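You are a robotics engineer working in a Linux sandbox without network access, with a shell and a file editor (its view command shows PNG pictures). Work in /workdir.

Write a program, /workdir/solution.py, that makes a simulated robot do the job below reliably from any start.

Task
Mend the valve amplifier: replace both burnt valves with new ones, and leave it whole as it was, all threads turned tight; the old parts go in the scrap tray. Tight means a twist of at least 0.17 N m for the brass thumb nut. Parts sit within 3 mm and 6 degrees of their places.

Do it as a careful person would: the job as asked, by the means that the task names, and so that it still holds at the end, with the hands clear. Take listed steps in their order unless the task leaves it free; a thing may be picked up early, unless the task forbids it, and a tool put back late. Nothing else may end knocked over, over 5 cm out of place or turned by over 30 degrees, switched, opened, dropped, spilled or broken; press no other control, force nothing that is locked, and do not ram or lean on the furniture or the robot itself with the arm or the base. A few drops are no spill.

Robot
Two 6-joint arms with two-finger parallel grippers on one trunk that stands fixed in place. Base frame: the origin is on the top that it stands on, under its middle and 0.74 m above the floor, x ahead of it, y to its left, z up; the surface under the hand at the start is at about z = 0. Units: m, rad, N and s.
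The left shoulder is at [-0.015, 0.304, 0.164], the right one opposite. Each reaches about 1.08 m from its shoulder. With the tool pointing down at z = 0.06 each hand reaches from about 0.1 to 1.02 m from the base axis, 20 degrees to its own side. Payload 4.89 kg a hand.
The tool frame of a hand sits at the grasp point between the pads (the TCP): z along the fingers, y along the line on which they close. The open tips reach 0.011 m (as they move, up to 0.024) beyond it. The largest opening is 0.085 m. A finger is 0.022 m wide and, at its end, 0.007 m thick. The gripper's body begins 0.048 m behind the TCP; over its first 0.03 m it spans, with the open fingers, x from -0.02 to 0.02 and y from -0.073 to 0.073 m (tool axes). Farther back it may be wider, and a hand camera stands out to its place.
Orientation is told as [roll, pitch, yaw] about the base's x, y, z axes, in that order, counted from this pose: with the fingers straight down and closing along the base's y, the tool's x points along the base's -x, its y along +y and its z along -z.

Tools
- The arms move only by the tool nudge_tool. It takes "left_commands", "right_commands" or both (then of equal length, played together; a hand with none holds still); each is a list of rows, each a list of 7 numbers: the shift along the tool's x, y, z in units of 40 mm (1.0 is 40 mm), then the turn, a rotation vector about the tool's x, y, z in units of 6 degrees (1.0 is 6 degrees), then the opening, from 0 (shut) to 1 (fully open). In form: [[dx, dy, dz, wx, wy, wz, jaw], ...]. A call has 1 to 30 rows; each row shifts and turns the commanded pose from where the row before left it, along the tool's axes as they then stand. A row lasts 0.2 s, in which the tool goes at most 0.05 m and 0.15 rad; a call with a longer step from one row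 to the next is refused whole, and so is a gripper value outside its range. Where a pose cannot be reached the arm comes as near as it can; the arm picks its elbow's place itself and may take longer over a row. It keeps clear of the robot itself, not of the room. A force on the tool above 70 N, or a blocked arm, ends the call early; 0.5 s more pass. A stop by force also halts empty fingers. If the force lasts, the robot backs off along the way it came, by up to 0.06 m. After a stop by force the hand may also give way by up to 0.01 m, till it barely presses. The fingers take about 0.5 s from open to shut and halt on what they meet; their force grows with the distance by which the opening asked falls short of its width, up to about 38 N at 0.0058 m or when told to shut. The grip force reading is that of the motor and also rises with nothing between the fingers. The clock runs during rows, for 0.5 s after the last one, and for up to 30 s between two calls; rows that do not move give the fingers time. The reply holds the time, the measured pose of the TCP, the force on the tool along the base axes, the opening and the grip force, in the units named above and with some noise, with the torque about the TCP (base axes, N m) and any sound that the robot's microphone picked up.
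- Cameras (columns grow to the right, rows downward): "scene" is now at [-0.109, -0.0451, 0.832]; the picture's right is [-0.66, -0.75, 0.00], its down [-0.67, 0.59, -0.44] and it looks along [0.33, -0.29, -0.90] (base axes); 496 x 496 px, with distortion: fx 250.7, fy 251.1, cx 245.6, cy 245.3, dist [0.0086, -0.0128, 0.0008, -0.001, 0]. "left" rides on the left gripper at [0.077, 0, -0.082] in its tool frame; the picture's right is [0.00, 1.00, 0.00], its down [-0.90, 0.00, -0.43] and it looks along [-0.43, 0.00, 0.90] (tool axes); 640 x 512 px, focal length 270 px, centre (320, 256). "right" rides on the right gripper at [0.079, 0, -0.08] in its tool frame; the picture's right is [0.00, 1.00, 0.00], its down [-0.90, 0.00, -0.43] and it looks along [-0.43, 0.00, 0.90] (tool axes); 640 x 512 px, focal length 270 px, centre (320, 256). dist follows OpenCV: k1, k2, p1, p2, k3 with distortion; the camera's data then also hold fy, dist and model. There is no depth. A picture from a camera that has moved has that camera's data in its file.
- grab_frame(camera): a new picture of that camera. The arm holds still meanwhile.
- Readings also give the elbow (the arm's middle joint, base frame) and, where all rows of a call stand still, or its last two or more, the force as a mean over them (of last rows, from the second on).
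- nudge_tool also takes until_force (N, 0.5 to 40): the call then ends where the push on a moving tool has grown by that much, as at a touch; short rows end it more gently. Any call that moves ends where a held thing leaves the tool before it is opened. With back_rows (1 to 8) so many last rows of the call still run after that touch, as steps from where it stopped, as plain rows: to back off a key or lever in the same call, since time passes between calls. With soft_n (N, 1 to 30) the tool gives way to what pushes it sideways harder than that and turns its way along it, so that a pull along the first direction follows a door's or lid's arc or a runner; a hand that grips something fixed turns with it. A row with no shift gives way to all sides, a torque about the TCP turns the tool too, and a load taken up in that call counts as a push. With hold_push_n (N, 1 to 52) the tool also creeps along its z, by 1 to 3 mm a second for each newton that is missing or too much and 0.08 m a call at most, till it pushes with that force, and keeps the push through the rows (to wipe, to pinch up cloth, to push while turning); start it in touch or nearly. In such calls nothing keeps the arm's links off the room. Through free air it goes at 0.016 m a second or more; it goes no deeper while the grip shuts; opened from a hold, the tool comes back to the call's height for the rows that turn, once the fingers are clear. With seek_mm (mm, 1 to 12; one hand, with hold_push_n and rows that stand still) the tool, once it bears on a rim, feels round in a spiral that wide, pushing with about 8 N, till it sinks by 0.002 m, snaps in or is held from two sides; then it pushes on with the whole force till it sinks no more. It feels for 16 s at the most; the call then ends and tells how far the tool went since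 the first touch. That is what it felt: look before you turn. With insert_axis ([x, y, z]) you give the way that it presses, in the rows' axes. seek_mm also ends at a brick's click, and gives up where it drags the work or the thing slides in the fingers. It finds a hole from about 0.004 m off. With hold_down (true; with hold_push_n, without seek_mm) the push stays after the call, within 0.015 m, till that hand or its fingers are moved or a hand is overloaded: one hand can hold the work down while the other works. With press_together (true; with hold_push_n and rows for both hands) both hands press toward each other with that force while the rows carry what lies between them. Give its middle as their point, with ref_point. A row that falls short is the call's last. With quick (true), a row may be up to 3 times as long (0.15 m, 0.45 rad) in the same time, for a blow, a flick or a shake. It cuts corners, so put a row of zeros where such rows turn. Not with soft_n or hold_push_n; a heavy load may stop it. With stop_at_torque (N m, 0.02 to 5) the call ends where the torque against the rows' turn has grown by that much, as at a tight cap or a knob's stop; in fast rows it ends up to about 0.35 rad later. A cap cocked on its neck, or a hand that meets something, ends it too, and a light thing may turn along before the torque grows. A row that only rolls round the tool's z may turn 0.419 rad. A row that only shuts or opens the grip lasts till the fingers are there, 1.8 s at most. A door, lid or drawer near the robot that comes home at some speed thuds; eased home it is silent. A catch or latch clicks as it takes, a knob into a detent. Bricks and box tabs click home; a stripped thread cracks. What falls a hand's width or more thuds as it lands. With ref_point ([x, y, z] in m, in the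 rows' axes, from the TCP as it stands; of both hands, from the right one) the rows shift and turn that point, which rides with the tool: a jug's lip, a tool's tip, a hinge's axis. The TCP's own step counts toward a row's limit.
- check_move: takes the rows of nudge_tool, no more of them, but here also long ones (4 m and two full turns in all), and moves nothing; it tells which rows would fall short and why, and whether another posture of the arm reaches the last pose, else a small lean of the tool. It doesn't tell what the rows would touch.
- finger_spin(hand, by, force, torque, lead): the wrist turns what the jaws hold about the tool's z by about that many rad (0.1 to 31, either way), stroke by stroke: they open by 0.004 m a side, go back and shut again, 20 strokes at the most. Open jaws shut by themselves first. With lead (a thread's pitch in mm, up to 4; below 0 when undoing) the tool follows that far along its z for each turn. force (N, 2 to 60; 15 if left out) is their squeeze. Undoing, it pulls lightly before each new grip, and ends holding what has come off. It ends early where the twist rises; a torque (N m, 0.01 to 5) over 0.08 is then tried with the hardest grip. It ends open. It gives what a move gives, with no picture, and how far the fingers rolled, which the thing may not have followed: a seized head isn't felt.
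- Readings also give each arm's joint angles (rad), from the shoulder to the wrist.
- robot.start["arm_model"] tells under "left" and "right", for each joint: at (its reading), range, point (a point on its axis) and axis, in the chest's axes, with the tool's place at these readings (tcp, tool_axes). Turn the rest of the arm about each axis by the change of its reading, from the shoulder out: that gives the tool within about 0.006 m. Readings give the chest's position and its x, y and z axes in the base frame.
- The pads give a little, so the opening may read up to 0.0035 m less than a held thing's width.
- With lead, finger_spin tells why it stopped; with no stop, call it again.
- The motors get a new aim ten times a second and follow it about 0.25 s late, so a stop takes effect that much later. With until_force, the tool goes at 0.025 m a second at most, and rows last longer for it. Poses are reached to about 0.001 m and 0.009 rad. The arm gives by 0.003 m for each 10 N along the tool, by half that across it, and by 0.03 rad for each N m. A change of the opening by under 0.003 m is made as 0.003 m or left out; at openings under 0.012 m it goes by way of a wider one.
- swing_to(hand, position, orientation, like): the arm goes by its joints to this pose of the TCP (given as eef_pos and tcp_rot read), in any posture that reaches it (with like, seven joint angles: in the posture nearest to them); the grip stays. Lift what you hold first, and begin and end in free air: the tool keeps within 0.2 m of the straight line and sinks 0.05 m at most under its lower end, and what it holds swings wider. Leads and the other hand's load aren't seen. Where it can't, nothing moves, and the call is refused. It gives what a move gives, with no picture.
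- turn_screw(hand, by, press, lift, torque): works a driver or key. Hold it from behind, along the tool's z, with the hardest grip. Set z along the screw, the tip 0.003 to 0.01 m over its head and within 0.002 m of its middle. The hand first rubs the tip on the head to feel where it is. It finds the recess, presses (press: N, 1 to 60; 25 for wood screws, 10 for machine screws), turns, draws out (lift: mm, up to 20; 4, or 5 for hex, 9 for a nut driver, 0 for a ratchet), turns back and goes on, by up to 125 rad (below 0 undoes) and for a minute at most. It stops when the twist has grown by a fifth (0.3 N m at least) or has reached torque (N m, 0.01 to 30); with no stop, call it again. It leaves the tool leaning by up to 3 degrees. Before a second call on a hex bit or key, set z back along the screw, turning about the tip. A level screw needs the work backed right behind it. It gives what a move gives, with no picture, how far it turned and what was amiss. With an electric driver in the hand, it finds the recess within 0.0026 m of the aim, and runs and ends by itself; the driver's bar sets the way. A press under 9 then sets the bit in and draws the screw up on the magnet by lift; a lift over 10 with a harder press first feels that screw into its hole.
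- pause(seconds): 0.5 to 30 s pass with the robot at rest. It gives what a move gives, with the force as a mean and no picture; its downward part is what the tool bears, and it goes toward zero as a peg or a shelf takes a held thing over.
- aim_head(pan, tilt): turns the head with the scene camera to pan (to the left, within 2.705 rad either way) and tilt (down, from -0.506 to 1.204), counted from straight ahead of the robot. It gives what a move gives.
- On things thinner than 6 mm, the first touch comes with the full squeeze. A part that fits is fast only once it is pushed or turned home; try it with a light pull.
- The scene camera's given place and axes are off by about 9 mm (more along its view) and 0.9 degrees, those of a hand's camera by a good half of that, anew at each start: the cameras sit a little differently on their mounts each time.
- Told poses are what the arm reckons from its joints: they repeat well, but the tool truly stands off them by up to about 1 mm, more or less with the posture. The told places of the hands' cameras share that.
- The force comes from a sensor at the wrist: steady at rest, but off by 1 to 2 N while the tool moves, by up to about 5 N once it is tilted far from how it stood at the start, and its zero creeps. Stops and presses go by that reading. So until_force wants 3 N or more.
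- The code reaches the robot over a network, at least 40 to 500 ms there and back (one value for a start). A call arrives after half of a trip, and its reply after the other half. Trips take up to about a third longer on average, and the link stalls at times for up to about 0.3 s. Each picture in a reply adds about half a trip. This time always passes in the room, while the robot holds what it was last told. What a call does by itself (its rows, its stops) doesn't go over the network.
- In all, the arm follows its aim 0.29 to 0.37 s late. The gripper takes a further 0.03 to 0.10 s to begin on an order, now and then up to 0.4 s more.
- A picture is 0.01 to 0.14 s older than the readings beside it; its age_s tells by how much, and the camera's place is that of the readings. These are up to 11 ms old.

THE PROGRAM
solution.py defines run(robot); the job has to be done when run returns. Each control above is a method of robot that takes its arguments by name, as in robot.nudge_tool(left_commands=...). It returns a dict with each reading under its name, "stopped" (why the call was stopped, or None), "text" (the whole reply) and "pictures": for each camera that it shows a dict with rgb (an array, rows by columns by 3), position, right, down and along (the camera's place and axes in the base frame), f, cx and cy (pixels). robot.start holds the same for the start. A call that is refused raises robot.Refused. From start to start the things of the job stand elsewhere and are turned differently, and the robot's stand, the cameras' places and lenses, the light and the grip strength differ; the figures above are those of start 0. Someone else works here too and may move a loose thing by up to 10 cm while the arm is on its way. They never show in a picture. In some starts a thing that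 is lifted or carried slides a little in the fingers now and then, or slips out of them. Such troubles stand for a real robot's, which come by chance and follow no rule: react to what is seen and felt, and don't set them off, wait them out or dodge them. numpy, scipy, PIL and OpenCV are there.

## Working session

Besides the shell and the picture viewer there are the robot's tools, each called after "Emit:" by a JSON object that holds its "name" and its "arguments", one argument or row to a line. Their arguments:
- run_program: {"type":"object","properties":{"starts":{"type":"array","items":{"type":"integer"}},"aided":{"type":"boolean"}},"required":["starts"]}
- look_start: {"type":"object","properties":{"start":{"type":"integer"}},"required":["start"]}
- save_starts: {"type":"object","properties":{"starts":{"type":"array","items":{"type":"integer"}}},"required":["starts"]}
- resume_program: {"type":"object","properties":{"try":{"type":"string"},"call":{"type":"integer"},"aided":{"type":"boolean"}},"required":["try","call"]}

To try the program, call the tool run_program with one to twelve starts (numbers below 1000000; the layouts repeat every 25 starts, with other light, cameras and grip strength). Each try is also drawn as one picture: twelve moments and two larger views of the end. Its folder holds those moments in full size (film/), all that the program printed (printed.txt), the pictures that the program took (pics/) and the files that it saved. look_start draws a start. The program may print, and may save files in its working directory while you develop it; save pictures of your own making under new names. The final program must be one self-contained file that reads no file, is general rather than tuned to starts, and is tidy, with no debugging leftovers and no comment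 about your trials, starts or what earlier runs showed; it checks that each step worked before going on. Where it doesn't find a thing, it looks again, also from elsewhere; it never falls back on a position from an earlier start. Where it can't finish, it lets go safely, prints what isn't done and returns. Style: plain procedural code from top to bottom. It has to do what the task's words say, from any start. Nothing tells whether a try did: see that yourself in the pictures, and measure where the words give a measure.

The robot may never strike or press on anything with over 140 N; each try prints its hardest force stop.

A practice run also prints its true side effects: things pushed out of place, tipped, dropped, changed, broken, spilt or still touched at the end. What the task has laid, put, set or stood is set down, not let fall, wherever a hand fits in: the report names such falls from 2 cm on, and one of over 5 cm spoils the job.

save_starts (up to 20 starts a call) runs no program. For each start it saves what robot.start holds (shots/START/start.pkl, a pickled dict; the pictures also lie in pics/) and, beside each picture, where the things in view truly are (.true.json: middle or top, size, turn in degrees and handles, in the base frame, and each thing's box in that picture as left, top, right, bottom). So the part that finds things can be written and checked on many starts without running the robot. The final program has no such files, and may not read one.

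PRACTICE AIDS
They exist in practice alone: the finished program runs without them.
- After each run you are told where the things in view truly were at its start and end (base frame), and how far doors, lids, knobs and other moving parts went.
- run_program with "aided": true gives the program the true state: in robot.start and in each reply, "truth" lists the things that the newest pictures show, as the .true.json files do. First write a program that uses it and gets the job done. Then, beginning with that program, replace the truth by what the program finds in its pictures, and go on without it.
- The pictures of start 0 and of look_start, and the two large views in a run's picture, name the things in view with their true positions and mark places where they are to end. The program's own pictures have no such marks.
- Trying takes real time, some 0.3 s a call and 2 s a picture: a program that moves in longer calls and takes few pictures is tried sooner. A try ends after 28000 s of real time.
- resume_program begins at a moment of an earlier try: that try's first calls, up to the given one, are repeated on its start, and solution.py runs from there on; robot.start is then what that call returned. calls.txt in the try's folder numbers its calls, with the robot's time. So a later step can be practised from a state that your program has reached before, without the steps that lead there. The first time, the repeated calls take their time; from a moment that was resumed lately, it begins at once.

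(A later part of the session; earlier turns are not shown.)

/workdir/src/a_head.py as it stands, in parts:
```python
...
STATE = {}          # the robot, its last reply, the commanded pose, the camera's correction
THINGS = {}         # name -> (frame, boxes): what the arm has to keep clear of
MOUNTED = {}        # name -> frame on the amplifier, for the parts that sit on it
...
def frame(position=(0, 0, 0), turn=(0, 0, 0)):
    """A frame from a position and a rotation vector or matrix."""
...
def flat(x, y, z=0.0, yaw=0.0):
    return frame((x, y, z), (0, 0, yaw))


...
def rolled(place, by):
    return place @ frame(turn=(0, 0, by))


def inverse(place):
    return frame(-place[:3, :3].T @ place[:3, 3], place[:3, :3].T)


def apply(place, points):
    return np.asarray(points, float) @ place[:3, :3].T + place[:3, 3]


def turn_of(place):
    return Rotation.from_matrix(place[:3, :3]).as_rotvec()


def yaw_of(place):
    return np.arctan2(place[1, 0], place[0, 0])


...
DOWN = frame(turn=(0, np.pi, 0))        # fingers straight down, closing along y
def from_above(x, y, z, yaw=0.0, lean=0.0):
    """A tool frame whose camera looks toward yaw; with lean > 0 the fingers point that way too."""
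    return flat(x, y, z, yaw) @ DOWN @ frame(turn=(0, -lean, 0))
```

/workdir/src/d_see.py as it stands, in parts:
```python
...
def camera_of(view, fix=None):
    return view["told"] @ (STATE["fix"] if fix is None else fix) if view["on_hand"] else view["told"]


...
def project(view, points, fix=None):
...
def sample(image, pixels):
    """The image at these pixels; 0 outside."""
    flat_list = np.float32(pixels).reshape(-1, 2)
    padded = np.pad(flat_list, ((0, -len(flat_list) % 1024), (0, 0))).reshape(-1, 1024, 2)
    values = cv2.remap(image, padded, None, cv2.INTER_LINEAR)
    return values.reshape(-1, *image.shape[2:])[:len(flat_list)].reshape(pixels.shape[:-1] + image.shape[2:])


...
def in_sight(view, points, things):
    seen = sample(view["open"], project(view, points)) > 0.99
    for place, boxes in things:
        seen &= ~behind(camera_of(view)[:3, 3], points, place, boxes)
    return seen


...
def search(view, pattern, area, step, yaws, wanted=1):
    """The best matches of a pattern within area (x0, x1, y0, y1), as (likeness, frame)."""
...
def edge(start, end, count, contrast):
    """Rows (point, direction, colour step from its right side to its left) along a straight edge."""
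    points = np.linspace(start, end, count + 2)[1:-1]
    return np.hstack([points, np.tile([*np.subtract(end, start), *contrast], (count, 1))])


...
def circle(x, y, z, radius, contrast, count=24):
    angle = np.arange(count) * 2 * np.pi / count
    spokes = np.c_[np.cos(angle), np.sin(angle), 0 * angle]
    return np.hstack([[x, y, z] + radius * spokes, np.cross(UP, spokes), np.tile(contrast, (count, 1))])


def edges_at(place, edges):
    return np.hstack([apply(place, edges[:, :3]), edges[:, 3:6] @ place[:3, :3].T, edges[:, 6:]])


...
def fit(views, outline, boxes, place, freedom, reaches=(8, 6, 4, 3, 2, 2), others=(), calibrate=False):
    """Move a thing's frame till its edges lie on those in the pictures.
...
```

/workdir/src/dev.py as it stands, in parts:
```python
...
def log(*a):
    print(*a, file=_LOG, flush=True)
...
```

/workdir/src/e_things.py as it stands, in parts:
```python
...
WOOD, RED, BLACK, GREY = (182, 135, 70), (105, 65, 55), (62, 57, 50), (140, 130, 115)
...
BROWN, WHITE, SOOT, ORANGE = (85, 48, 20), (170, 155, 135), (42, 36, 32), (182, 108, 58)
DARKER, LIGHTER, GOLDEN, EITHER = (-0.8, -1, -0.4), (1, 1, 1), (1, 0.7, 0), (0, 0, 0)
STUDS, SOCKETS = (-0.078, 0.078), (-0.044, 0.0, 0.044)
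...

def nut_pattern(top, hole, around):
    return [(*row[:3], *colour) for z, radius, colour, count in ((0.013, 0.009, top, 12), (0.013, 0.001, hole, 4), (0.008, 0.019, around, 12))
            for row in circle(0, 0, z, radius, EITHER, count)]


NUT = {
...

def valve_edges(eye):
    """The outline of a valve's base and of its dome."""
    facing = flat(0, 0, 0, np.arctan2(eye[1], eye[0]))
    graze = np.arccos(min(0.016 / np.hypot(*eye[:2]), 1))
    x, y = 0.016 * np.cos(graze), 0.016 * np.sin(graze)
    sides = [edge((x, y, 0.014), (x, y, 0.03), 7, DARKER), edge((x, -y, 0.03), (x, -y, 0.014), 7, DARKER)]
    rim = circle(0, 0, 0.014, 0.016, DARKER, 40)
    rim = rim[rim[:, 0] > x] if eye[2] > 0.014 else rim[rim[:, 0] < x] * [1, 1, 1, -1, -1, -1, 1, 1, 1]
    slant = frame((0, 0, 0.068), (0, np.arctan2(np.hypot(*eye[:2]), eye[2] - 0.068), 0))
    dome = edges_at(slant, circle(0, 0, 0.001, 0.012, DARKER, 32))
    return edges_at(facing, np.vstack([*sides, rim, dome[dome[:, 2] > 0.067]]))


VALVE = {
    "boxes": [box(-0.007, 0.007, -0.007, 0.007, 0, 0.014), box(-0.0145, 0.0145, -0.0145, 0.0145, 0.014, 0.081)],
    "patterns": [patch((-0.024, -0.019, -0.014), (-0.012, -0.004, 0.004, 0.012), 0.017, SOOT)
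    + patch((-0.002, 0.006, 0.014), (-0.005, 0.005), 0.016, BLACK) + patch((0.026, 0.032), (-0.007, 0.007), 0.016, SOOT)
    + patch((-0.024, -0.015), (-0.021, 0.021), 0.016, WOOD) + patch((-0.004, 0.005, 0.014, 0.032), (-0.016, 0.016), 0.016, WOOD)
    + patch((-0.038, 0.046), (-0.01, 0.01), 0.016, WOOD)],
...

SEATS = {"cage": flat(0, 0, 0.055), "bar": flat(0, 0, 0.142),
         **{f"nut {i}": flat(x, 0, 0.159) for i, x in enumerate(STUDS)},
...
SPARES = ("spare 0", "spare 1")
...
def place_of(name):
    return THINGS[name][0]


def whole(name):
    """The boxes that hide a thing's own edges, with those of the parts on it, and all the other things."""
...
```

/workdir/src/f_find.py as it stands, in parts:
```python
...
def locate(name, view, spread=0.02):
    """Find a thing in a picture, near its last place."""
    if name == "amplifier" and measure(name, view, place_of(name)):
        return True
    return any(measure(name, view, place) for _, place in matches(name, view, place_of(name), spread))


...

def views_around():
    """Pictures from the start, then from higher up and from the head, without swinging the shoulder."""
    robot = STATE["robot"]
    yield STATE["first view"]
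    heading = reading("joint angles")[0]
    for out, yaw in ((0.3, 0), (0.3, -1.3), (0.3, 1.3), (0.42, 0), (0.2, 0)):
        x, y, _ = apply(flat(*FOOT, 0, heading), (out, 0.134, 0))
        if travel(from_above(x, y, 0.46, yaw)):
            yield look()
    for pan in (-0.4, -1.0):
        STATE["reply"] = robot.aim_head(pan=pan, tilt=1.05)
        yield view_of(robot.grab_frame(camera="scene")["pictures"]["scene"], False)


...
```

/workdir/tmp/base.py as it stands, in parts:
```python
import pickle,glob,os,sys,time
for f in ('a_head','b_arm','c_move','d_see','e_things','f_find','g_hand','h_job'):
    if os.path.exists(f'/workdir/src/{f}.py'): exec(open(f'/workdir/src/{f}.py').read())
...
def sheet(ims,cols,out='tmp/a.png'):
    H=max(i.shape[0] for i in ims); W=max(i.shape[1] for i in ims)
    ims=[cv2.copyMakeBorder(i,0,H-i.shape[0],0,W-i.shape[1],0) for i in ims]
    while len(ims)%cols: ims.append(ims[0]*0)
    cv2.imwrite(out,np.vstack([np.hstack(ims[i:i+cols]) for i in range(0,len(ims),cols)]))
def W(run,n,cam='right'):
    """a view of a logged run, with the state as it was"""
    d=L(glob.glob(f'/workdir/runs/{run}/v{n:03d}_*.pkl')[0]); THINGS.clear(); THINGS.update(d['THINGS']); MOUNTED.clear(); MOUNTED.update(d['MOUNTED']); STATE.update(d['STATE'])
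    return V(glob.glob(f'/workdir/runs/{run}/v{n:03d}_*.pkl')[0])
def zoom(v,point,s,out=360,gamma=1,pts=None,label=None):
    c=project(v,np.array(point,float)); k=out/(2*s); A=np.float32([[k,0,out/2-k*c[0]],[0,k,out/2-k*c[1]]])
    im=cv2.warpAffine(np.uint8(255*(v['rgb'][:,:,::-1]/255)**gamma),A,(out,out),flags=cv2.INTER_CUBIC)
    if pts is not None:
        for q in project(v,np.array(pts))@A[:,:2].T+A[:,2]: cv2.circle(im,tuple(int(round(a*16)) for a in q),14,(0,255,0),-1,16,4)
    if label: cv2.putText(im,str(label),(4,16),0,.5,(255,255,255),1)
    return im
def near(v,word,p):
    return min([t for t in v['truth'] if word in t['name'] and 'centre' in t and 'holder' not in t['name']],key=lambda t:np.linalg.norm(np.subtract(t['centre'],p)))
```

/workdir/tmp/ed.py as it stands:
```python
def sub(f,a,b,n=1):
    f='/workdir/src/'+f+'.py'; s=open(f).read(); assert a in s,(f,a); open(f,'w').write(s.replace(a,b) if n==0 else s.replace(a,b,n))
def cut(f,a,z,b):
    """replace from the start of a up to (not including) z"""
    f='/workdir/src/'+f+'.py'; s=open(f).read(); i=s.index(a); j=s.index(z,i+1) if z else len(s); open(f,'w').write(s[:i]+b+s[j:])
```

View /workdir/tmp/a.png

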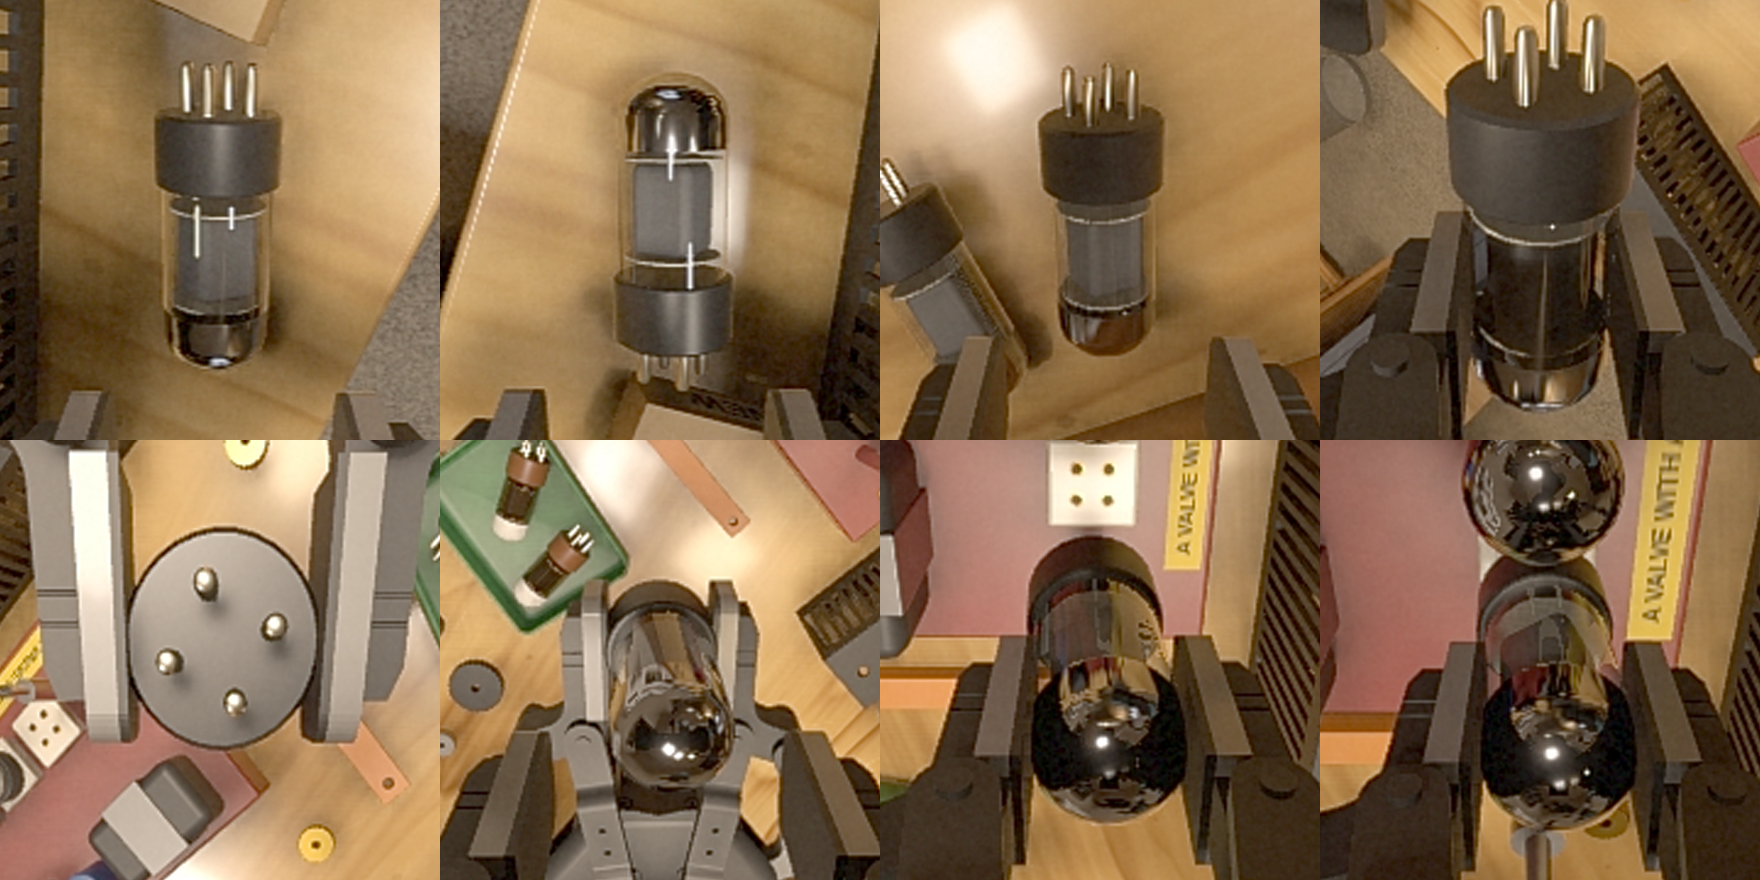

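```bash
cd /workdir && cat > tmp/t17.py <<'E'
exec(open('tmp/base.py').read())
def unwrap(v,p):
    eye=apply(inverse(p),camera_of(v)[:3,3]); f=p@flat(0,0,0,np.arctan2(eye[1],eye[0]))
    y,z=np.meshgrid(np.arange(-.024,.024,.0002),np.arange(.088,-.004,-.0002))
    im=np.uint8(255*(sample(v['rgb'],project(v,apply(f,np.dstack([y*y/np.hypot(*eye[:2]),y,z]))))[...,::-1]/255)**.7).copy()
    for zz in range(0,90,10): im[int((.088-zz/1e3)/.0002),:12]=(0,255,0)
    for yy in (-16,-10,0,10,16): im[::8,int((yy+24)/.2)]=(0,255,0)
    return im
ims=[]
if __name__=='__main__':
  for r in ('017_start14','017_start9','017_start6','017_start1'):
    ns=[int(l.split('PICTURE v')[1]) for l in open(f'runs/{r}/log.txt') if 'plug_in/take/close_in/look PICTURE' in l]
    for n in ns[:2]+ns[-2:-1]:
        v=W(r,n); name=min(SPARES,key=lambda s:np.linalg.norm(place_of(s)[:3,3]-v['tool'][:3,3]) if s in THINGS else 9); locate(name,v); p=place_of(name); c=apply(p,(0,0,.041)); t=near(v,'valve',c)
        print(r,n,((c-t['centre'])*1e3).round(1),round(np.degrees(np.arctan2(p[1,2],p[0,2])),1),t['yaw']); ims.append(unwrap(v,p))
  sheet(ims,6)
E
python3 tmp/t17.py
```

```text
017_start14 29 [-2.2 -4.2  0.4] 20.0 -75.0
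017_start14 30 [1.3 0.9 0.7] -159.1 -75.0
017_start14 42 [1.4 0.8 0.7] -159.7 -75.0
017_start9 28 [ 1.7 -1.7  0.6] -29.5 58.0
017_start9 29 [-1.4 -0.2  0.5] -30.2 58.0
017_start9 30 [-1.4  0.6  0.6] -28.0 58.0
017_start6 28 [1.3 1.1 0.6] 98.5 -178.0
017_start6 34 [-1.2  0.2  0.7] -29.0 59.0
017_start6 34 [-1.2  0.2  0.7] -29.0 59.0
017_start1 27 [-0.8 -1.7  0.5] 3.3 90.0
017_start1 29 [ 1.6 -0.5  0.6] 3.3 90.0
017_start1 53 [ 0.1 -2.   0.5] -131.2 -49.0
```

View /workdir/tmp/a.png

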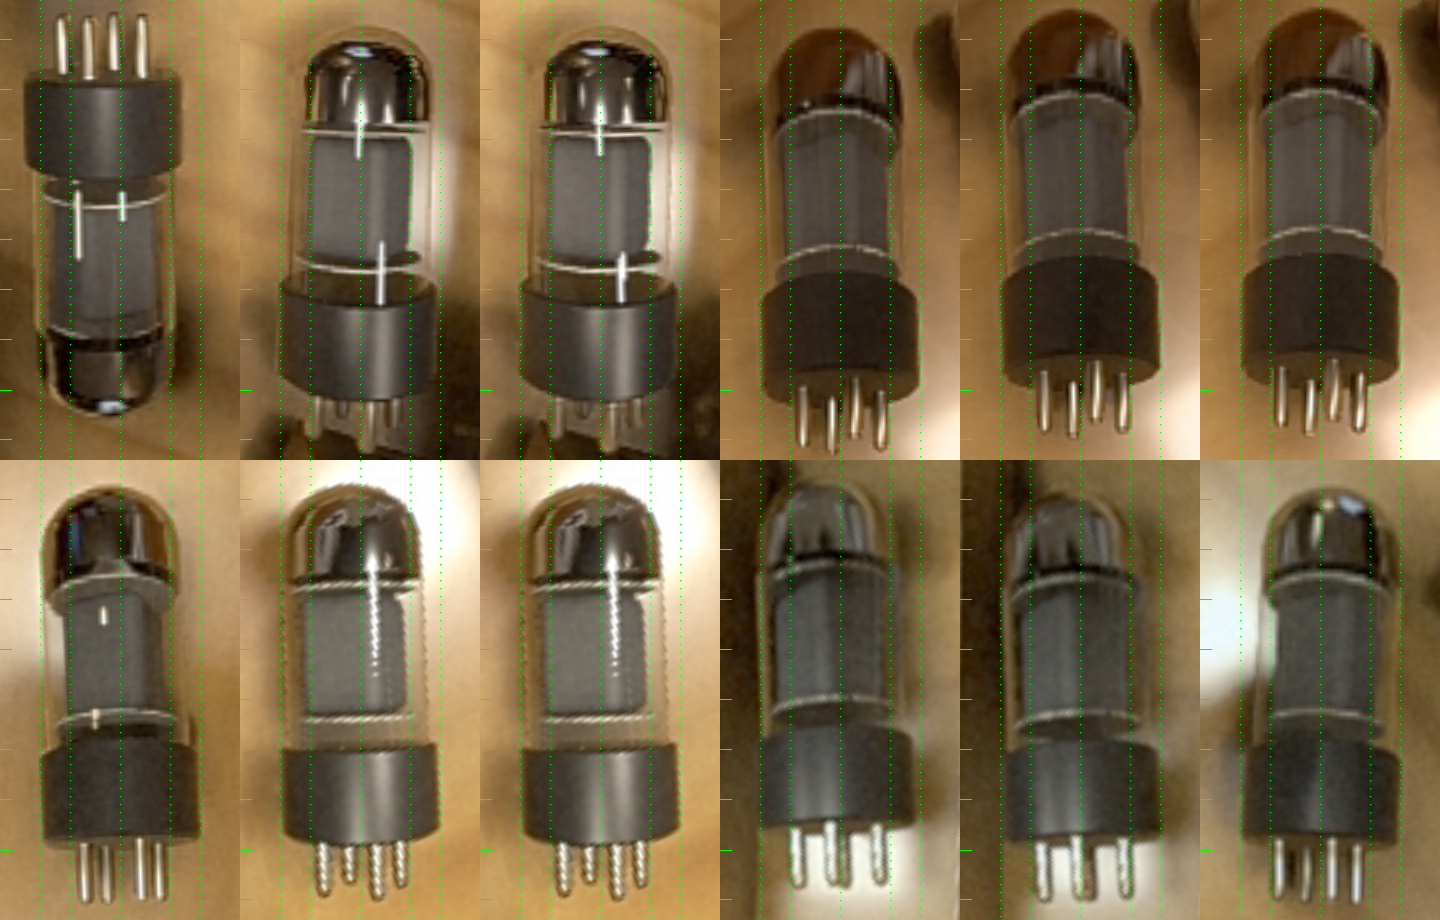

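```bash
cd /workdir && python3 - <<'E'
exec(open('/workdir/tmp/ed.py').read())
cut('e_things','def valve_edges','VALVE = {','''def valve_edges(eye):
    """The outline of a valve's base, of its anode and of its dome."""
    out, edges = np.hypot(*eye[:2]), []
    for radius, low, high, count in ((0.016, 0.014, 0.031, 9), (0.0102, 0.039, 0.06, 7), (0.0125, 0.062, 0.069, 4)):
        if out > 0.6 * abs(eye[2] - high) or radius == 0.016 and out > 0.04:
            x, y = radius ** 2 / out, radius * np.sqrt(1 - (radius / out) ** 2)
            edges += [edge((x, y, low), (x, y, high), count, GREYER), edge((x, -y, high), (x, -y, low), count, GREYER)]
    rim = circle(0, 0, 0.014, 0.016, GREYER, 48)
    rim = rim[(rim[:, 0] > 0.016 ** 2 / out) == (eye[2] > 0.014)]
    edges.append(rim if eye[2] > 0.014 else rim[rim[:, 0] < 0] * [1, 1, 1, -1, -1, -1, 1, 1, 1])
    dome = edges_at(frame((0, 0, 0.068), (0, np.arctan2(out, eye[2] - 0.068), 0)), circle(0, 0, 0.001, 0.0125, GREYER, 32))
    return edges_at(flat(0, 0, 0, np.arctan2(eye[1], eye[0])), np.vstack([*edges, dome[dome[:, 2] > 0.069]]))


''')
sub('e_things','DARKER, LIGHTER, GOLDEN, EITHER = (-0.8, -1, -0.4), (1, 1, 1), (1, 0.7, 0), (0, 0, 0)','DARKER, LIGHTER, GOLDEN, GREYER, EITHER = (-0.8, -1, -0.4), (1, 1, 1), (1, 0.7, 0), (-1, -0.2, 0.6), (0, 0, 0)')
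E
cat > tmp/t18.py <<'E'
exec(open('tmp/base.py').read())
def ov(v,c,s,out=440,gamma=.6,label=None):
    im=zoom(v,c,s,out,gamma,label=label); cc=project(v,np.array(c,float)); k=out/(2*s); found,miss,trust=STATE['dev']; i=0
    for w,pts,px,n,st in found:
        if w is v:
            for p,nn,m,t in zip(px,n,miss[i:],trust[i:]):
                q=(p+nn*m-cc)*k+out/2; cv2.circle(im,tuple(int(round(a*16)) for a in q),20,(0,255,0) if abs(m)<1.3 and t>.1 else (0,0,255),-1,16,4)
        i+=len(pts)
    return im
ims=[]
if __name__=='__main__':
  for r,n in (('017_start14',30),('017_start9',28),('017_start9',31),('017_start9',33),('017_start9',34),('017_start9',35),('017_start6',32),('017_start1',38)):
    v=W(r,n); p=v['tool']@STATE['held']['grip'] if STATE['held'] else place_of('spare 0')
    if STATE['held'] and abs(p[2,2])>.9: p=v['tool']@inverse(from_above(0,0,.07))
    p,sh=fit([v],valve_edges,[],p,(.004,.004,.004,.06,.06,0) if p[2,3]>.03 else VALVE['freedom'],(14,10,8,6,4,3,2,2))
    c=apply(p,(0,0,.041)); t=near(v,'valve',c); g=inverse(v['tool'])@p
    print(r,n,round(sh,2),((c-t['centre'])*1e3).round(1),'tilt',t['tilt'],np.degrees(np.arccos(p[2,2])).round(1),'in tool',(g[:3,3]*1e3).round(1),np.degrees(g[:3,2]).round(1))
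    ims.append(ov(v,c,75))
  sheet(ims,4)
E
python3 tmp/t18.py
```

```text
017_start14 30 0.37 [-4.  -5.3  0.5] tilt 93 92.6 in tool [59.5  1.6 90.5] [-56.9  -2.3  -6.5]
017_start9 28 0.7 [-1.1  0.4  0.6] tilt 93 92.6 in tool [52.2 -0.5 79.2] [-57.2   1.3   2.2]
017_start9 31 0.69 [ 3.8 -1.3  2.8] tilt 91 87.9 in tool [52.7  0.5 12.4] [-57.3  -0.4   0.6]
017_start9 33 0.81 [1.6 0.4 2. ] tilt 3 2.1 in tool [ -0.4   0.5 109.9] [ -1.3  -1.9 -57.3]
017_start9 34 0.83 [1.  0.  1.8] tilt 3 4.3 in tool [ 0.7 -2.4 73.8] [ -4.    1.5 -57.1]
017_start9 35 0.69 [ 0.  -0.1  1.6] tilt 5 2.2 in tool [-0.3 -2.2 74. ] [ -3.7   1.3 -57.2]
017_start6 32 0.74 [-0.6  0.1  1.4] tilt 2 4.8 in tool [-0.  -1.9 73.2] [ -3.9   2.4 -57.1]
017_start1 38 0.52 [0.1 4.9 6.7] tilt 3 4.8 in tool [ 6.7 -2.2 64.2] [ -3.9   3.2 -57.1]
```

View /workdir/tmp/a.png

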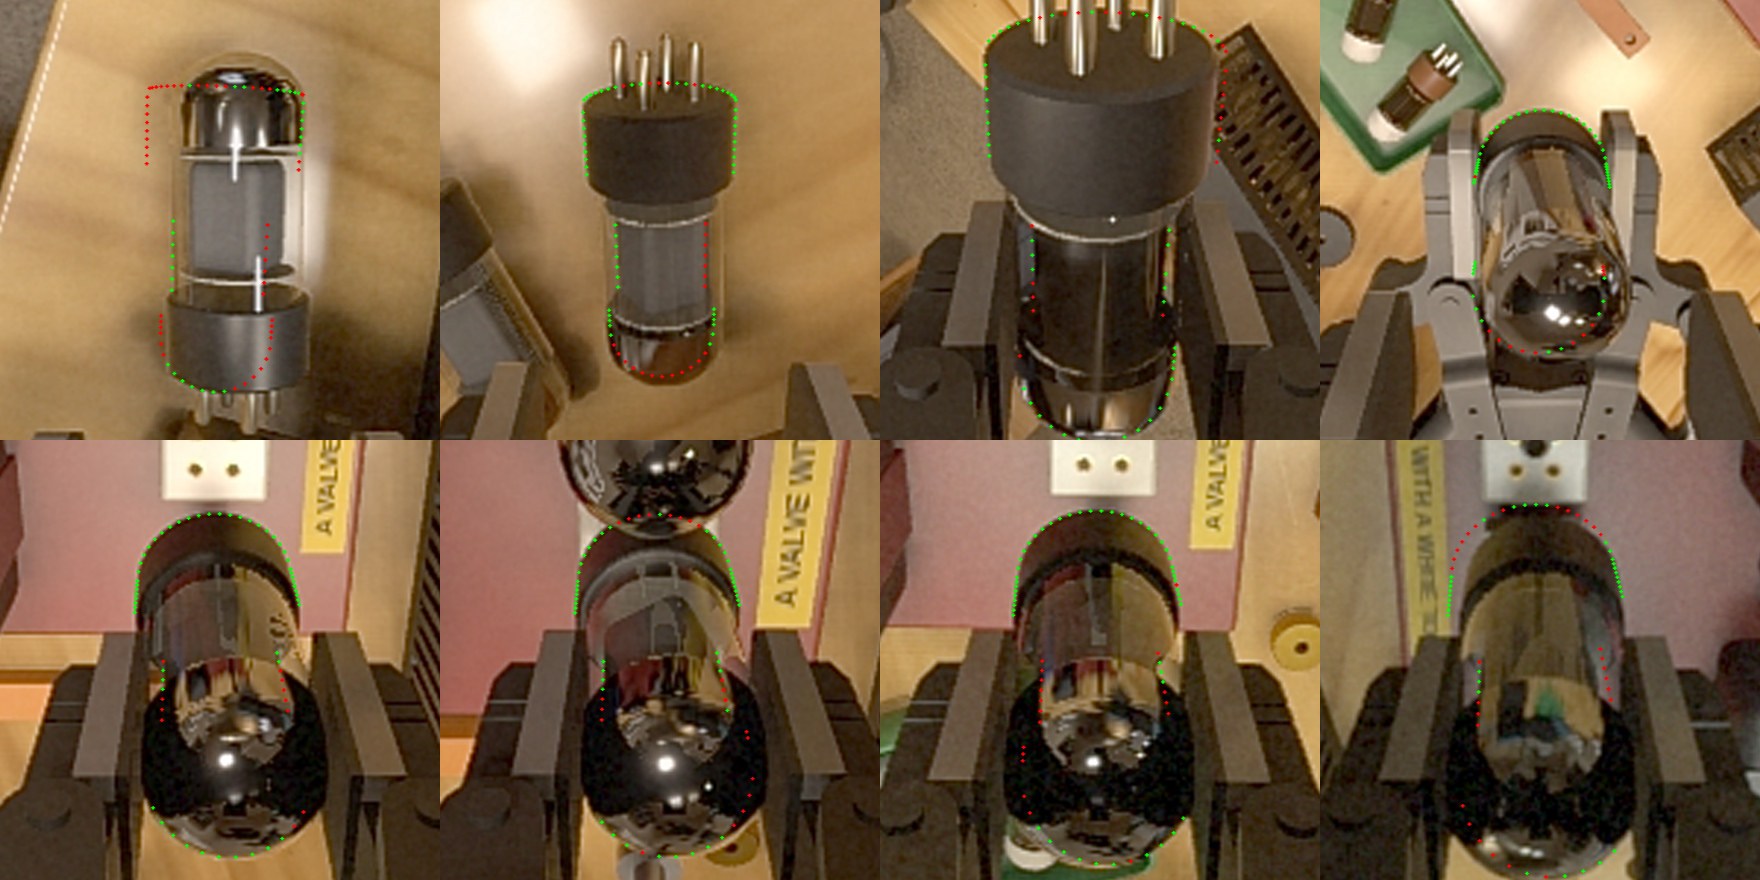

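```bash
cd /workdir && cat > tmp/t19.py <<'E'
exec(open('tmp/base.py').read())
ims=[]
for r in ('017_start9','017_start6','017_start1','017_start14'):
    ns=[int(l.split('PICTURE v')[1]) for l in open(f'runs/{r}/log.txt') if 'PICTURE' in l and ('line_up' in l or 'seat_on' in l or 'scrap/take' in l or 'burnt' in l)]
    got=[]
    for n in ns:
        v=W(r,n)
        if 'valve 1' not in THINGS or 'bar' in MOUNTED or (STATE['held'] and 'bar' in STATE['held']['name']): continue
        p=place_of('valve 1'); eye=apply(inverse(p),camera_of(v)[:3,3]); c=apply(p,(0,0,.068))
        if in_sight(v,c[None],whole('valve 1')[1][-1:])[0]: got.append((np.linalg.norm(eye-[0,0,.068]),n,round(np.degrees(np.arctan2(np.hypot(*eye[:2]),eye[2]-.068)))))
    got.sort(); pick=[got[0]]+[g for g in got if abs(g[2]-got[0][2])>8][:1]; print(r,pick)
    for d,n,a in pick:
        v=W(r,n); p=place_of('valve 1'); eye=apply(inverse(p),camera_of(v)[:3,3]); c=apply(p,(0,0,.068))
        f=p@flat(0,0,0,np.arctan2(eye[1],eye[0]))@frame((0,0,.068),(0,np.arctan2(np.hypot(*eye[:2]),eye[2]-.068),0))
        ims.append(zoom(v,c,.021*270/d,440,.6,np.vstack([apply(f,circle(0,0,R*R/d,R,EITHER,20)[:,:3]) for R in (.01425,)]),f'{r} {n} {a}deg'))
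sheet(ims,4)
E
python3 tmp/t19.py
```

```text
017_start9 [(np.float64(0.11559737402167682), 37, 25), (np.float64(0.15749303363560785), 24, 11)]
017_start6 [(np.float64(0.11520570947087569), 33, 23), (np.float64(0.1556708363859878), 24, 11)]
017_start1 [(np.float64(0.1597803688226238), 25, 12), (np.float64(0.19749429483178865), 23, 38)]
017_start14 [(np.float64(0.14660039883663198), 27, 14), (np.float64(0.18802273678238682), 25, 41)]
```

View /workdir/tmp/a.png

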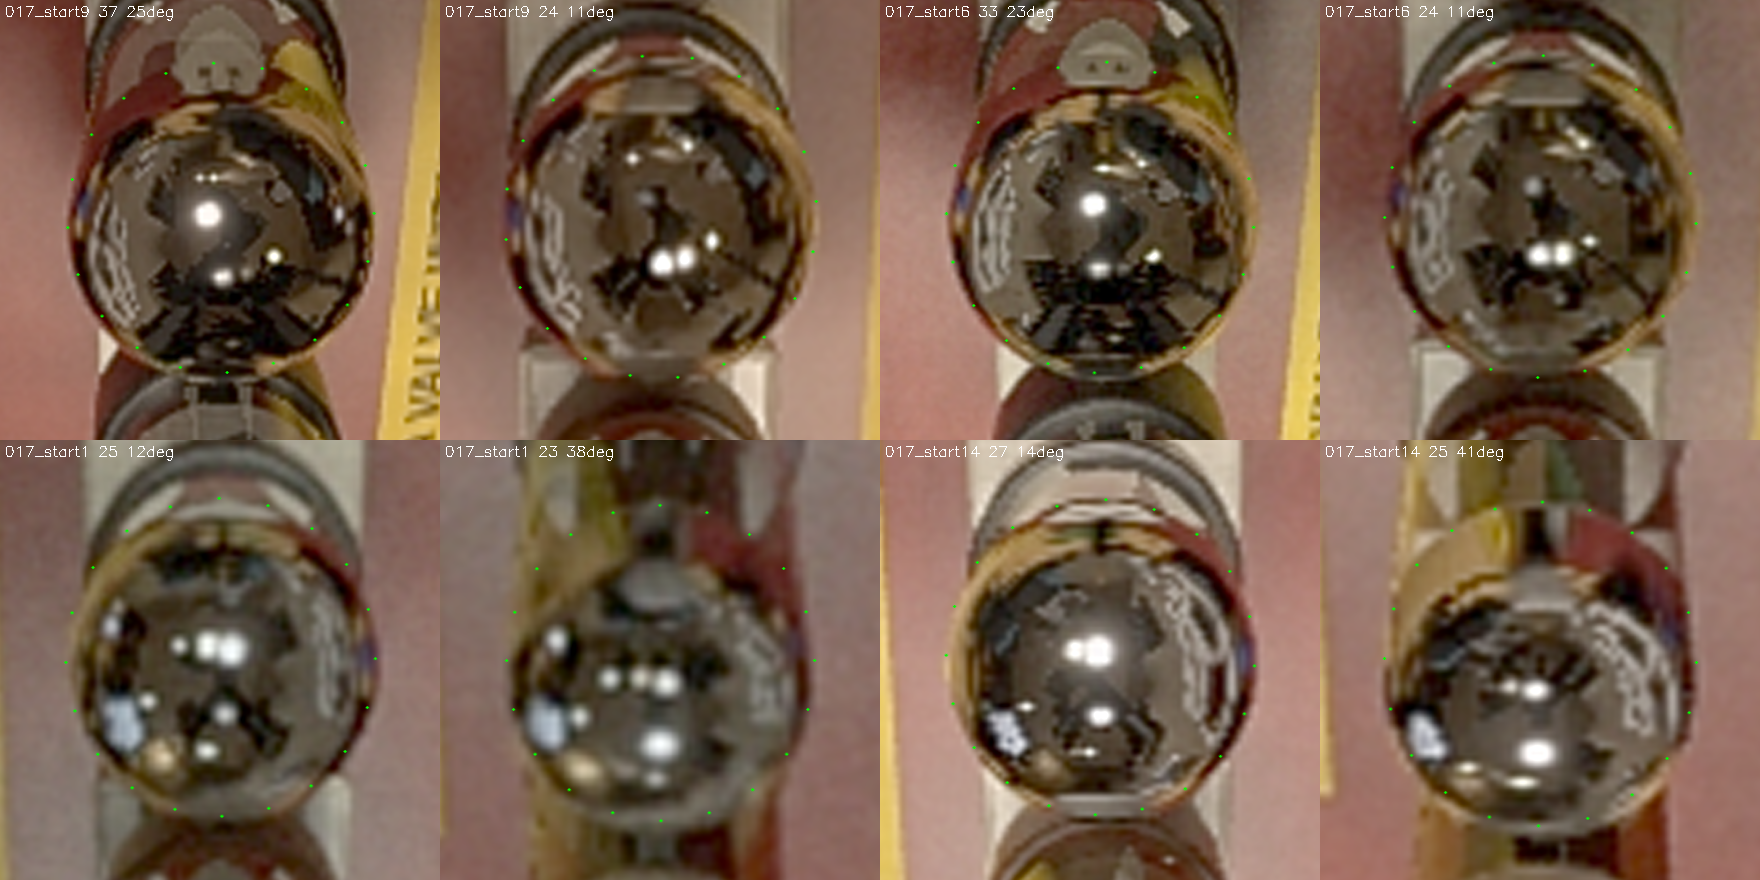

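```bash
cd /workdir && python3 - <<'E'
exec(open('/workdir/tmp/ed.py').read())
cut('e_things','def valve_edges','VALVE = {','''def valve_edges(eye):
    """The outline of a valve's base, anode and dome. Seen from the top, the glass mirrors and hides what is in it."""
    out = np.hypot(*eye[:2])
    slant = np.arctan2(out, eye[2] - 0.0685)
    rim = circle(0, 0, 0.014, 0.016, GREYER, 48)
    if slant > 2.9:
        return rim * [1, 1, 1, 1, 1, 1, 0, 0, 0]
    near = rim[:, 0] > 0.016 ** 2 / out
    edges = [rim[near] if eye[2] > 0.014 else rim[~near] * [1, 1, 1, -1, -1, -1, 1, 1, 1]]
    dome = circle(0, 0, 0.0015, 0.0141, EITHER, 40) if slant < 0.85 else circle(0, 0, 0.001, 0.0125, GREYER, 32)
    dome = edges_at(frame((0, 0, 0.0685), (0, slant, 0)), dome)
    edges.append(dome[dome[:, 2] > 0.068])
    for radius, low, high, count in [(0.016, 0.014, 0.031, 9), (0.0102, 0.039, 0.06, 7), (0.0125, 0.062, 0.069, 4)]:
        if out > 0.04 and (slant > 0.85 or radius == 0.016):
            x, y = radius ** 2 / out, radius * np.sqrt(1 - (radius / out) ** 2)
            edges += [edge((x, y, low), (x, y, high), count, GREYER), edge((x, -y, high), (x, -y, low), count, GREYER)]
    return edges_at(flat(0, 0, 0, np.arctan2(eye[1], eye[0])), np.vstack(edges))


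''')
E
cat > tmp/t20.py <<'E'
__name__='x'; exec(open('tmp/t18.py').read())
for r,n in (('017_start9',33),('017_start9',34),('017_start9',35),('017_start9',42),('017_start6',31),('017_start6',32),('017_start6',33),('017_start6',40),('017_start1',37),('017_start1',38),('017_start1',39),('017_start9',32)):
    v=W(r,n); p=v['tool']@inverse(from_above(0,0,.07)) if STATE['held'] else max((place_of(s) for s in SPARES if s in THINGS),key=lambda p:p[2,3])
    piv=frame((0,0,.06 if STATE['held'] else .02))
    p,sh=fit([v],lambda e:edges_at(inverse(piv),valve_edges(apply(piv,e))),[],p@piv,(.002,.002,.003,.03,.03,0),(8,6,4,3,2,2)); p=p@inverse(piv)
    c=apply(p,(0,0,.041)); t=near(v,'valve',c); g=inverse(v['tool'])@p
    print(r,n,round(sh,2),((c-t['centre'])*1e3).round(1),'tilt',t['tilt'],np.degrees(np.arccos(p[2,2])).round(1),'in tool',(g[:3,3]*1e3).round(1),np.degrees(g[:2,2]).round(1))
    ims.append(ov(v,c,75,300))
sheet(ims,6)
E
python3 tmp/t20.py; grep -n "spare 0" -A12 runs/017_start1/log.txt | grep "set_jaws\|rise\|measure_held" | cut -c1-200 | head
```

```text
017_start9 33 0.89 [1.  0.1 0.9] tilt 3 0.5 in tool [ -0.9   0.  111. ] [-0.5 -0.3]
017_start9 34 1.0 [ 0.5 -1.3  1.9] tilt 3 2.0 in tool [-0.5 -2.6 73.8] [-0.3  2. ]
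017_start9 35 0.82 [-0.5 -1.8  1.9] tilt 5 5.9 in tool [-1.4 -2.3 73.6] [0.2 1.6]
017_start9 42 0.82 [-0.5 -1.2 -0.6] tilt 4 2.3 in tool [ 1.6 -1.2 67. ] [-1.5  2.1]
017_start6 31 0.52 [ 3.1 -2.6  4.8] tilt 2 1.6 in tool [  2.5  -1.  110.3] [-0.8  1.2]
017_start6 32 0.92 [-0.2 -1.6  2.3] tilt 2 1.3 in tool [-0.8 -1.3 72.4] [-0.5  0.8]
017_start6 33 0.86 [ 0.2 -0.8  2.3] tilt 5 6.3 in tool [-1.4 -1.4 72.9] [0.  1.3]
017_start6 40 0.83 [ 0.6 -0.2  3.2] tilt 2 0.8 in tool [ 0.1 -2.  70.8] [-0.8  0.6]
017_start1 37 0.6 [ 0.6 -0.6 -0.2] tilt 4 1.7 in tool [  0.7  -1.3 113.5] [-1.3  0.9]
017_start1 38 0.71 [0.7 0.  2. ] tilt 3 1.2 in tool [-0.4  0.6 69. ] [-0.8 -0.5]
017_start1 39 0.73 [ 0.5 -0.1  1.7] tilt 1 2.8 in tool [-0.7  1.3 69.4] [-0.8 -0.9]
017_start9 32 0.96 [-1.4 -2.1 -2. ] tilt 169 166.1 in tool [77.7 -0.6 22.8] [-0.4 -0.2]
221-158 plug_in/take/set_jaws nudge_ 1  t=717.4 r p=[0.3076, -0.8952, 0.0384] rpy=[0.223, 0.005, 0.766] F=[-1.7, 1.3, 13.4] gap=0.0316  
222-159 plug_in/take/rise/slide nudge_ 7  t=719.7 r p=[0.3071, -0.8941, 0.0524] rpy=[0.225, -0.002, 0.766] F=[-1.4, 0.2, -0.8] gap=0.0316  
223-160 plug_in/take/rise/slide nudge_ 4  t=721.5 r p=[0.3072, -0.8943, 0.0927] rpy=[0.225, -0.002, 0.766] F=[-1.1, 0.4, -0.9] gap=0.0316  
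227-     fit plug_in/set_aside/measure_held share 0.52 n 46 moved mm [ 6.1 -0.2  9.2] deg [ 0.   4.3 -0. ] at [ 0.3198 -0.4239  0.0508] 164.1
244-176 plug_in/take/set_jaws nudge_ 1  t=748.7 r p=[0.3652, -0.4485, 0.0284] rpy=[-0.002, 0.15, -0.384] F=[-0.2, -0.6, -0.1] gap=0.0276  
245-177 plug_in/take/rise/slide nudge_ 7  t=751.0 r p=[0.3657, -0.4478, 0.0479] rpy=[-0.002, 0.149, -0.384] F=[-1.3, -0.1, -0.9] gap=0.0276  
246-178 plug_in/take/rise/slide nudge_ 4  t=752.8 r p=[0.3659, -0.4481, 0.0882] rpy=[0.002, 0.153, -0.384] F=[-1.3, -0.5, -1.5] gap=0.0276  
251-     fit plug_in/hand_over/measure_held share 0.56 n 48 moved mm [-0.4  0.4 -1.8] deg [-0.  -3.9 -0. ] at [ 0.354  -0.029   0.3604] 129.4
```

```bash
cd /workdir && cat > tmp/t21.py <<'E'
__name__='x'; exec(open('tmp/t18.py').read())
PINS=[(x,y) for x in (-.006,.006) for y in (-.006,.006)]
def pin_edges(eye):
    return np.vstack([circle(0,0,.014,.016,EITHER,48)]+[circle(x,y,.0016,.0016,EITHER,10) for x,y in PINS])
for r,n in (('017_start9',32),('017_start9',40),('017_start6',30),('017_start6',38),('017_start1',36)):
    v=W(r,n); p=max((place_of(s) for s in SPARES if s in THINGS),key=lambda p:p[2,3])
    p,sh=fit([v],valve_edges,[],p,(.004,.004,.004,0,0,0),(14,10,8,6,4,3,2,2))
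    rolls=np.radians(np.arange(-45,45,1.5)); g=np.array([(x+a,y+b,z) for x,y in PINS for a in (-.001,0,.001) for b in (-.001,0,.001) for z in (.002,.008)])
    col=np.array([sample(v['rgb'],project(v,apply(rolled(p,a),g))) for a in rolls]); sc=np.abs(col-np.median(col,(0,1))).mean((1,2)); p=rolled(p,rolls[sc.argmax()]); p0=p
    piv=frame((0,0,.014)); p,sh=fit([v],lambda e:edges_at(inverse(piv),pin_edges(e)),[],p@piv,(.002,.002,.003,.05,.05,.05),(3,3,2,2)); p=p@inverse(piv)
    c=apply(p,(0,0,.041)); t=near(v,'valve',c)
    print(r,n,round(sh,2),np.degrees(rolls[sc.argmax()]).round(1),(sc.max()/np.median(sc)).round(1),np.degrees(turn_of(inverse(p0)@p)).round(1),((c-t['centre'])*1e3).round(1),'tilt',t['tilt'],np.degrees(np.arccos(p[2,2])).round(1),t['yaw'],np.degrees(yaw_of(p)).round(1))
    ims.append(ov(v,apply(p,(0,0,.014)),45,500,.8))
sheet(ims,3)
E
python3 tmp/t21.py
```

```text
017_start9 32 0.94 28.5 2.6 [-0.6 -2.7  0.1] [-2.5 -0.7 -5.3] tilt 169 166.8 -86.0 -85.9
017_start9 40 0.62 30.0 2.5 [-0.5 -0.3  1. ] [-0.6 -2.4  0.9] tilt 170 165.8 -90.0 -87.6
017_start6 30 0.95 30.0 2.7 [-1.6 -1.5  0.9] [-2.3 -0.8 -5.2] tilt 167 165.2 -88.0 -87.7
017_start6 38 0.91 25.5 2.5 [-0.9 -2.2 -0.2] [-2.1 -1.  -4.8] tilt 168 166.0 -82.0 -82.2
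017_start1 36 0.68 24.0 2.7 [-0.2 -1.   0.4] [-0.2 -2.1  0.9] tilt 169 166.3 -84.0 -81.4
```

View /workdir/tmp/a.png

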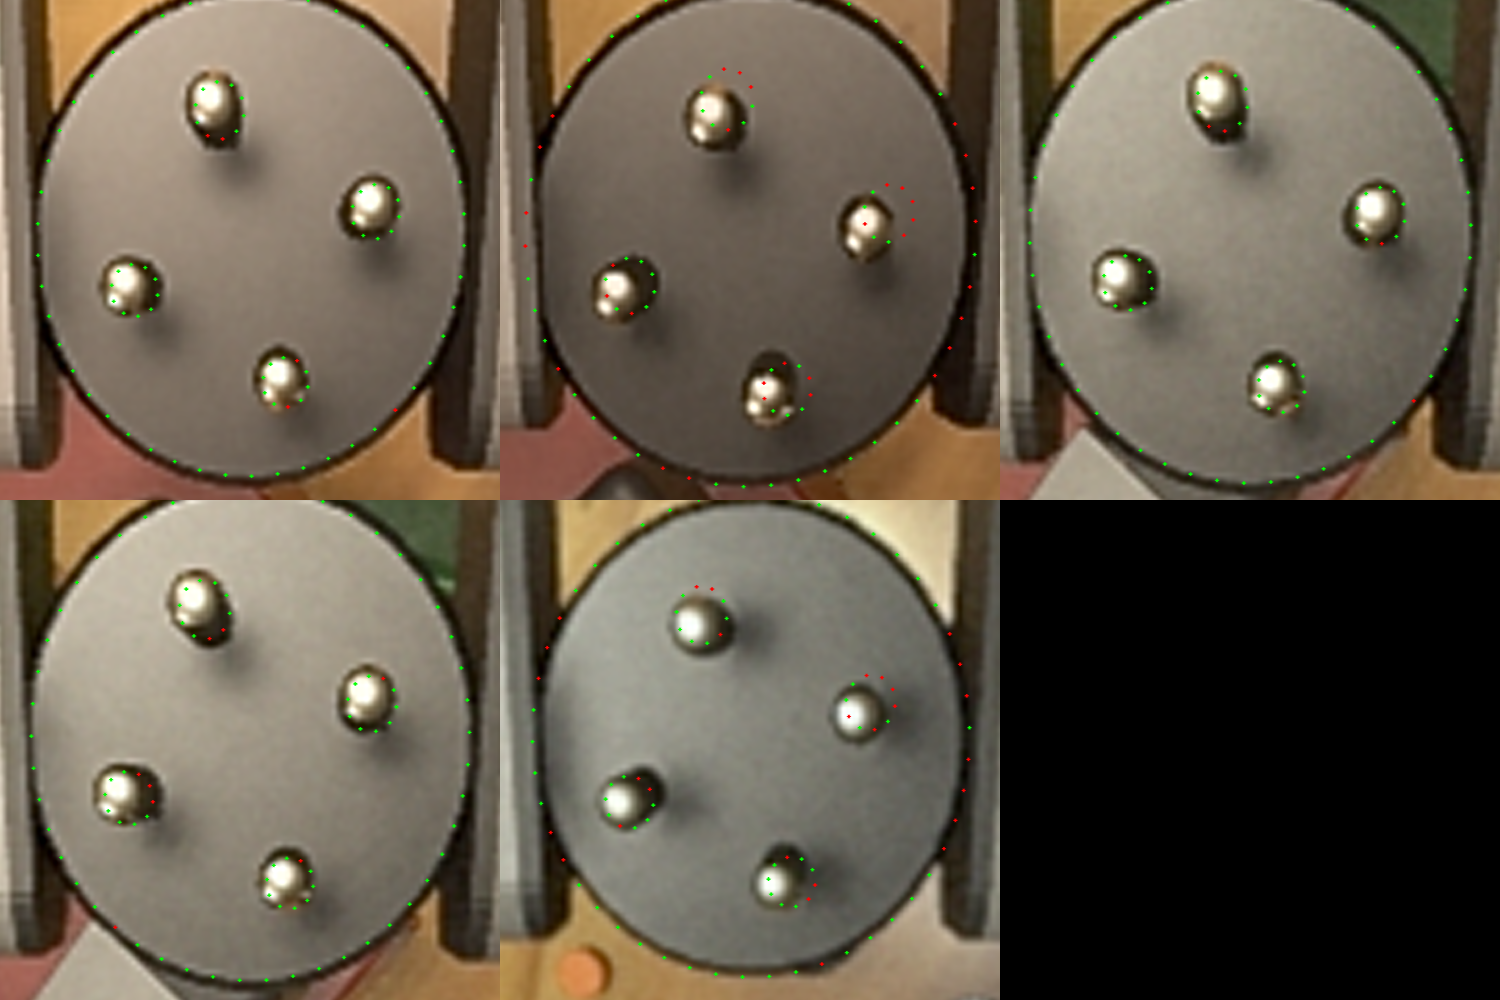

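```bash
cd /workdir && python3 - <<'E'
s=open('tmp/t21.py').read()
s=s.replace("np.vstack([circle(0,0,.014,.016,EITHER,48)]+[circle(x,y,.0016,.0016,EITHER,10) for x,y in PINS])","np.vstack([circle(0,0,.014,.0153,DARKER,48)]+[circle(x,y,.0016,.0017,LIGHTER,12) for x,y in PINS])")
s=s.replace("fit([v],valve_edges,","fit([v],lambda e:pin_edges(e)[:48],").replace("(3,3,2,2)","(4,3,3,2,2,2)")
open('tmp/t21.py','w').write(s)
E
python3 tmp/t21.py
```

```text
017_start9 32 0.84 30.0 2.3 [ 1.4 -3.  -1.2] [-0.6 -0.1 -0.2] tilt 169 168.8 -86.0 -86.1
017_start9 40 0.68 30.0 2.6 [ 0.7  1.7 -3.2] [-0.1 -3.3  0.4] tilt 170 165.8 -90.0 -83.1
017_start6 30 0.85 34.5 2.4 [ 0.3 -2.3 -2.7] [-0.3  0.1 -0.5] tilt 167 167.4 -88.0 -88.7
017_start6 38 0.88 25.5 2.2 [ 1.3 -2.5 -0.1] [ 0.  -0.2  0.1] tilt 168 168.2 -82.0 -82.4
017_start1 36 0.89 28.5 2.7 [ 1.5 -3.9 -1.8] [ 0.3 -0.8 -0. ] tilt 169 168.8 -84.0 -84.2
```

```bash
cd /workdir && python3 - <<'E'
exec(open('/workdir/tmp/ed.py').read())
sub('e_things','''    if slant > 2.9:
        return rim * [1, 1, 1, 1, 1, 1, 0, 0, 0]
''','')
sub('d_see','''def edges_at(place, edges):''','''def ring(x, y, z, radius, colour, count):
    return [(*row[:3], *colour) for row in circle(x, y, z, radius, colour, count)]


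def edges_at(place, edges):''')
cut('e_things','def nut_pattern','NUT = {','''def nut_pattern(top, hole, around):
    return ring(0, 0, 0.013, 0.009, top, 12) + ring(0, 0, 0.013, 0.001, hole, 4) + ring(0, 0, 0.008, 0.019, around, 12)


''')
sub('e_things','''SEATS = {''','''PINS = list(product((-0.006, 0.006), repeat=2))
PIN_PATTERN = [row for x, y in PINS for row in ring(x, y, 0, 0.0003, WHITE, 4) + ring(x, y, 0, 0.0015, SOOT, 8)
               + ring(x, y, 0, 0.0032, GREY, 6)]
PIN_EDGES = np.vstack([circle(0, 0, 0.014, 0.0153, DARKER, 48)] + [circle(x, y, 0.0016, 0.0017, LIGHTER, 12) for x, y in PINS])

SEATS = {''')
sub('f_find','''def views_around():''','''def measure_pins(place, view):
    """The frame of a valve whose pins face the camera, with x and y along their square; None if they are not seen."""
    face = place @ DOWN
    found = search({**view, "told": inverse(face) @ view["told"]}, PIN_PATTERN, (-0.008, 0.008, -0.008, 0.008), 0.0008,
                   np.radians(np.arange(-45, 46, 5)))
    place, share = fit([view], lambda eye: PIN_EDGES, [], face @ found[0][1] @ DOWN, (0.001, 0.001, 0.003, 0.05, 0.05, 0.05),
                       (5, 4, 3, 3, 2, 2, 2))
    return place if share > 0.6 else None


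def views_around():''')
E
cat > tmp/t21.py <<'E'
__name__='x'; exec(open('tmp/t18.py').read())
for r,n in (('017_start9',32),('017_start9',40),('017_start6',30),('017_start6',38),('017_start1',36)):
    v=W(r,n); p0=max((place_of(s) for s in SPARES if s in THINGS),key=lambda p:p[2,3]); t0=time.time()
    p=measure_pins(p0,v); _,m,tr=STATE['dev']
    c=apply(p,(0,0,.041)); t=near(v,'valve',c)
    print(r,n,round(np.mean((abs(m)<1.3)&(tr>.1)),2),((inverse(p0)@p)[:3,3]*1e3).round(1),np.degrees(turn_of(inverse(p0)@p)).round(1),((c-t['centre'])*1e3).round(1),'tilt',t['tilt'],np.degrees(np.arccos(p[2,2])).round(1),t['yaw'],np.degrees(yaw_of(p)).round(1),round(time.time()-t0,1))
E
python3 tmp/t21.py
```

```text
Traceback (most recent call last):
  File "/workdir/tmp/t21.py", line 5, in <module>
    c=apply(p,(0,0,.041)); t=near(v,'valve',c)
  File "<string>", line 55, in apply
TypeError: 'NoneType' object is not subscriptable
```

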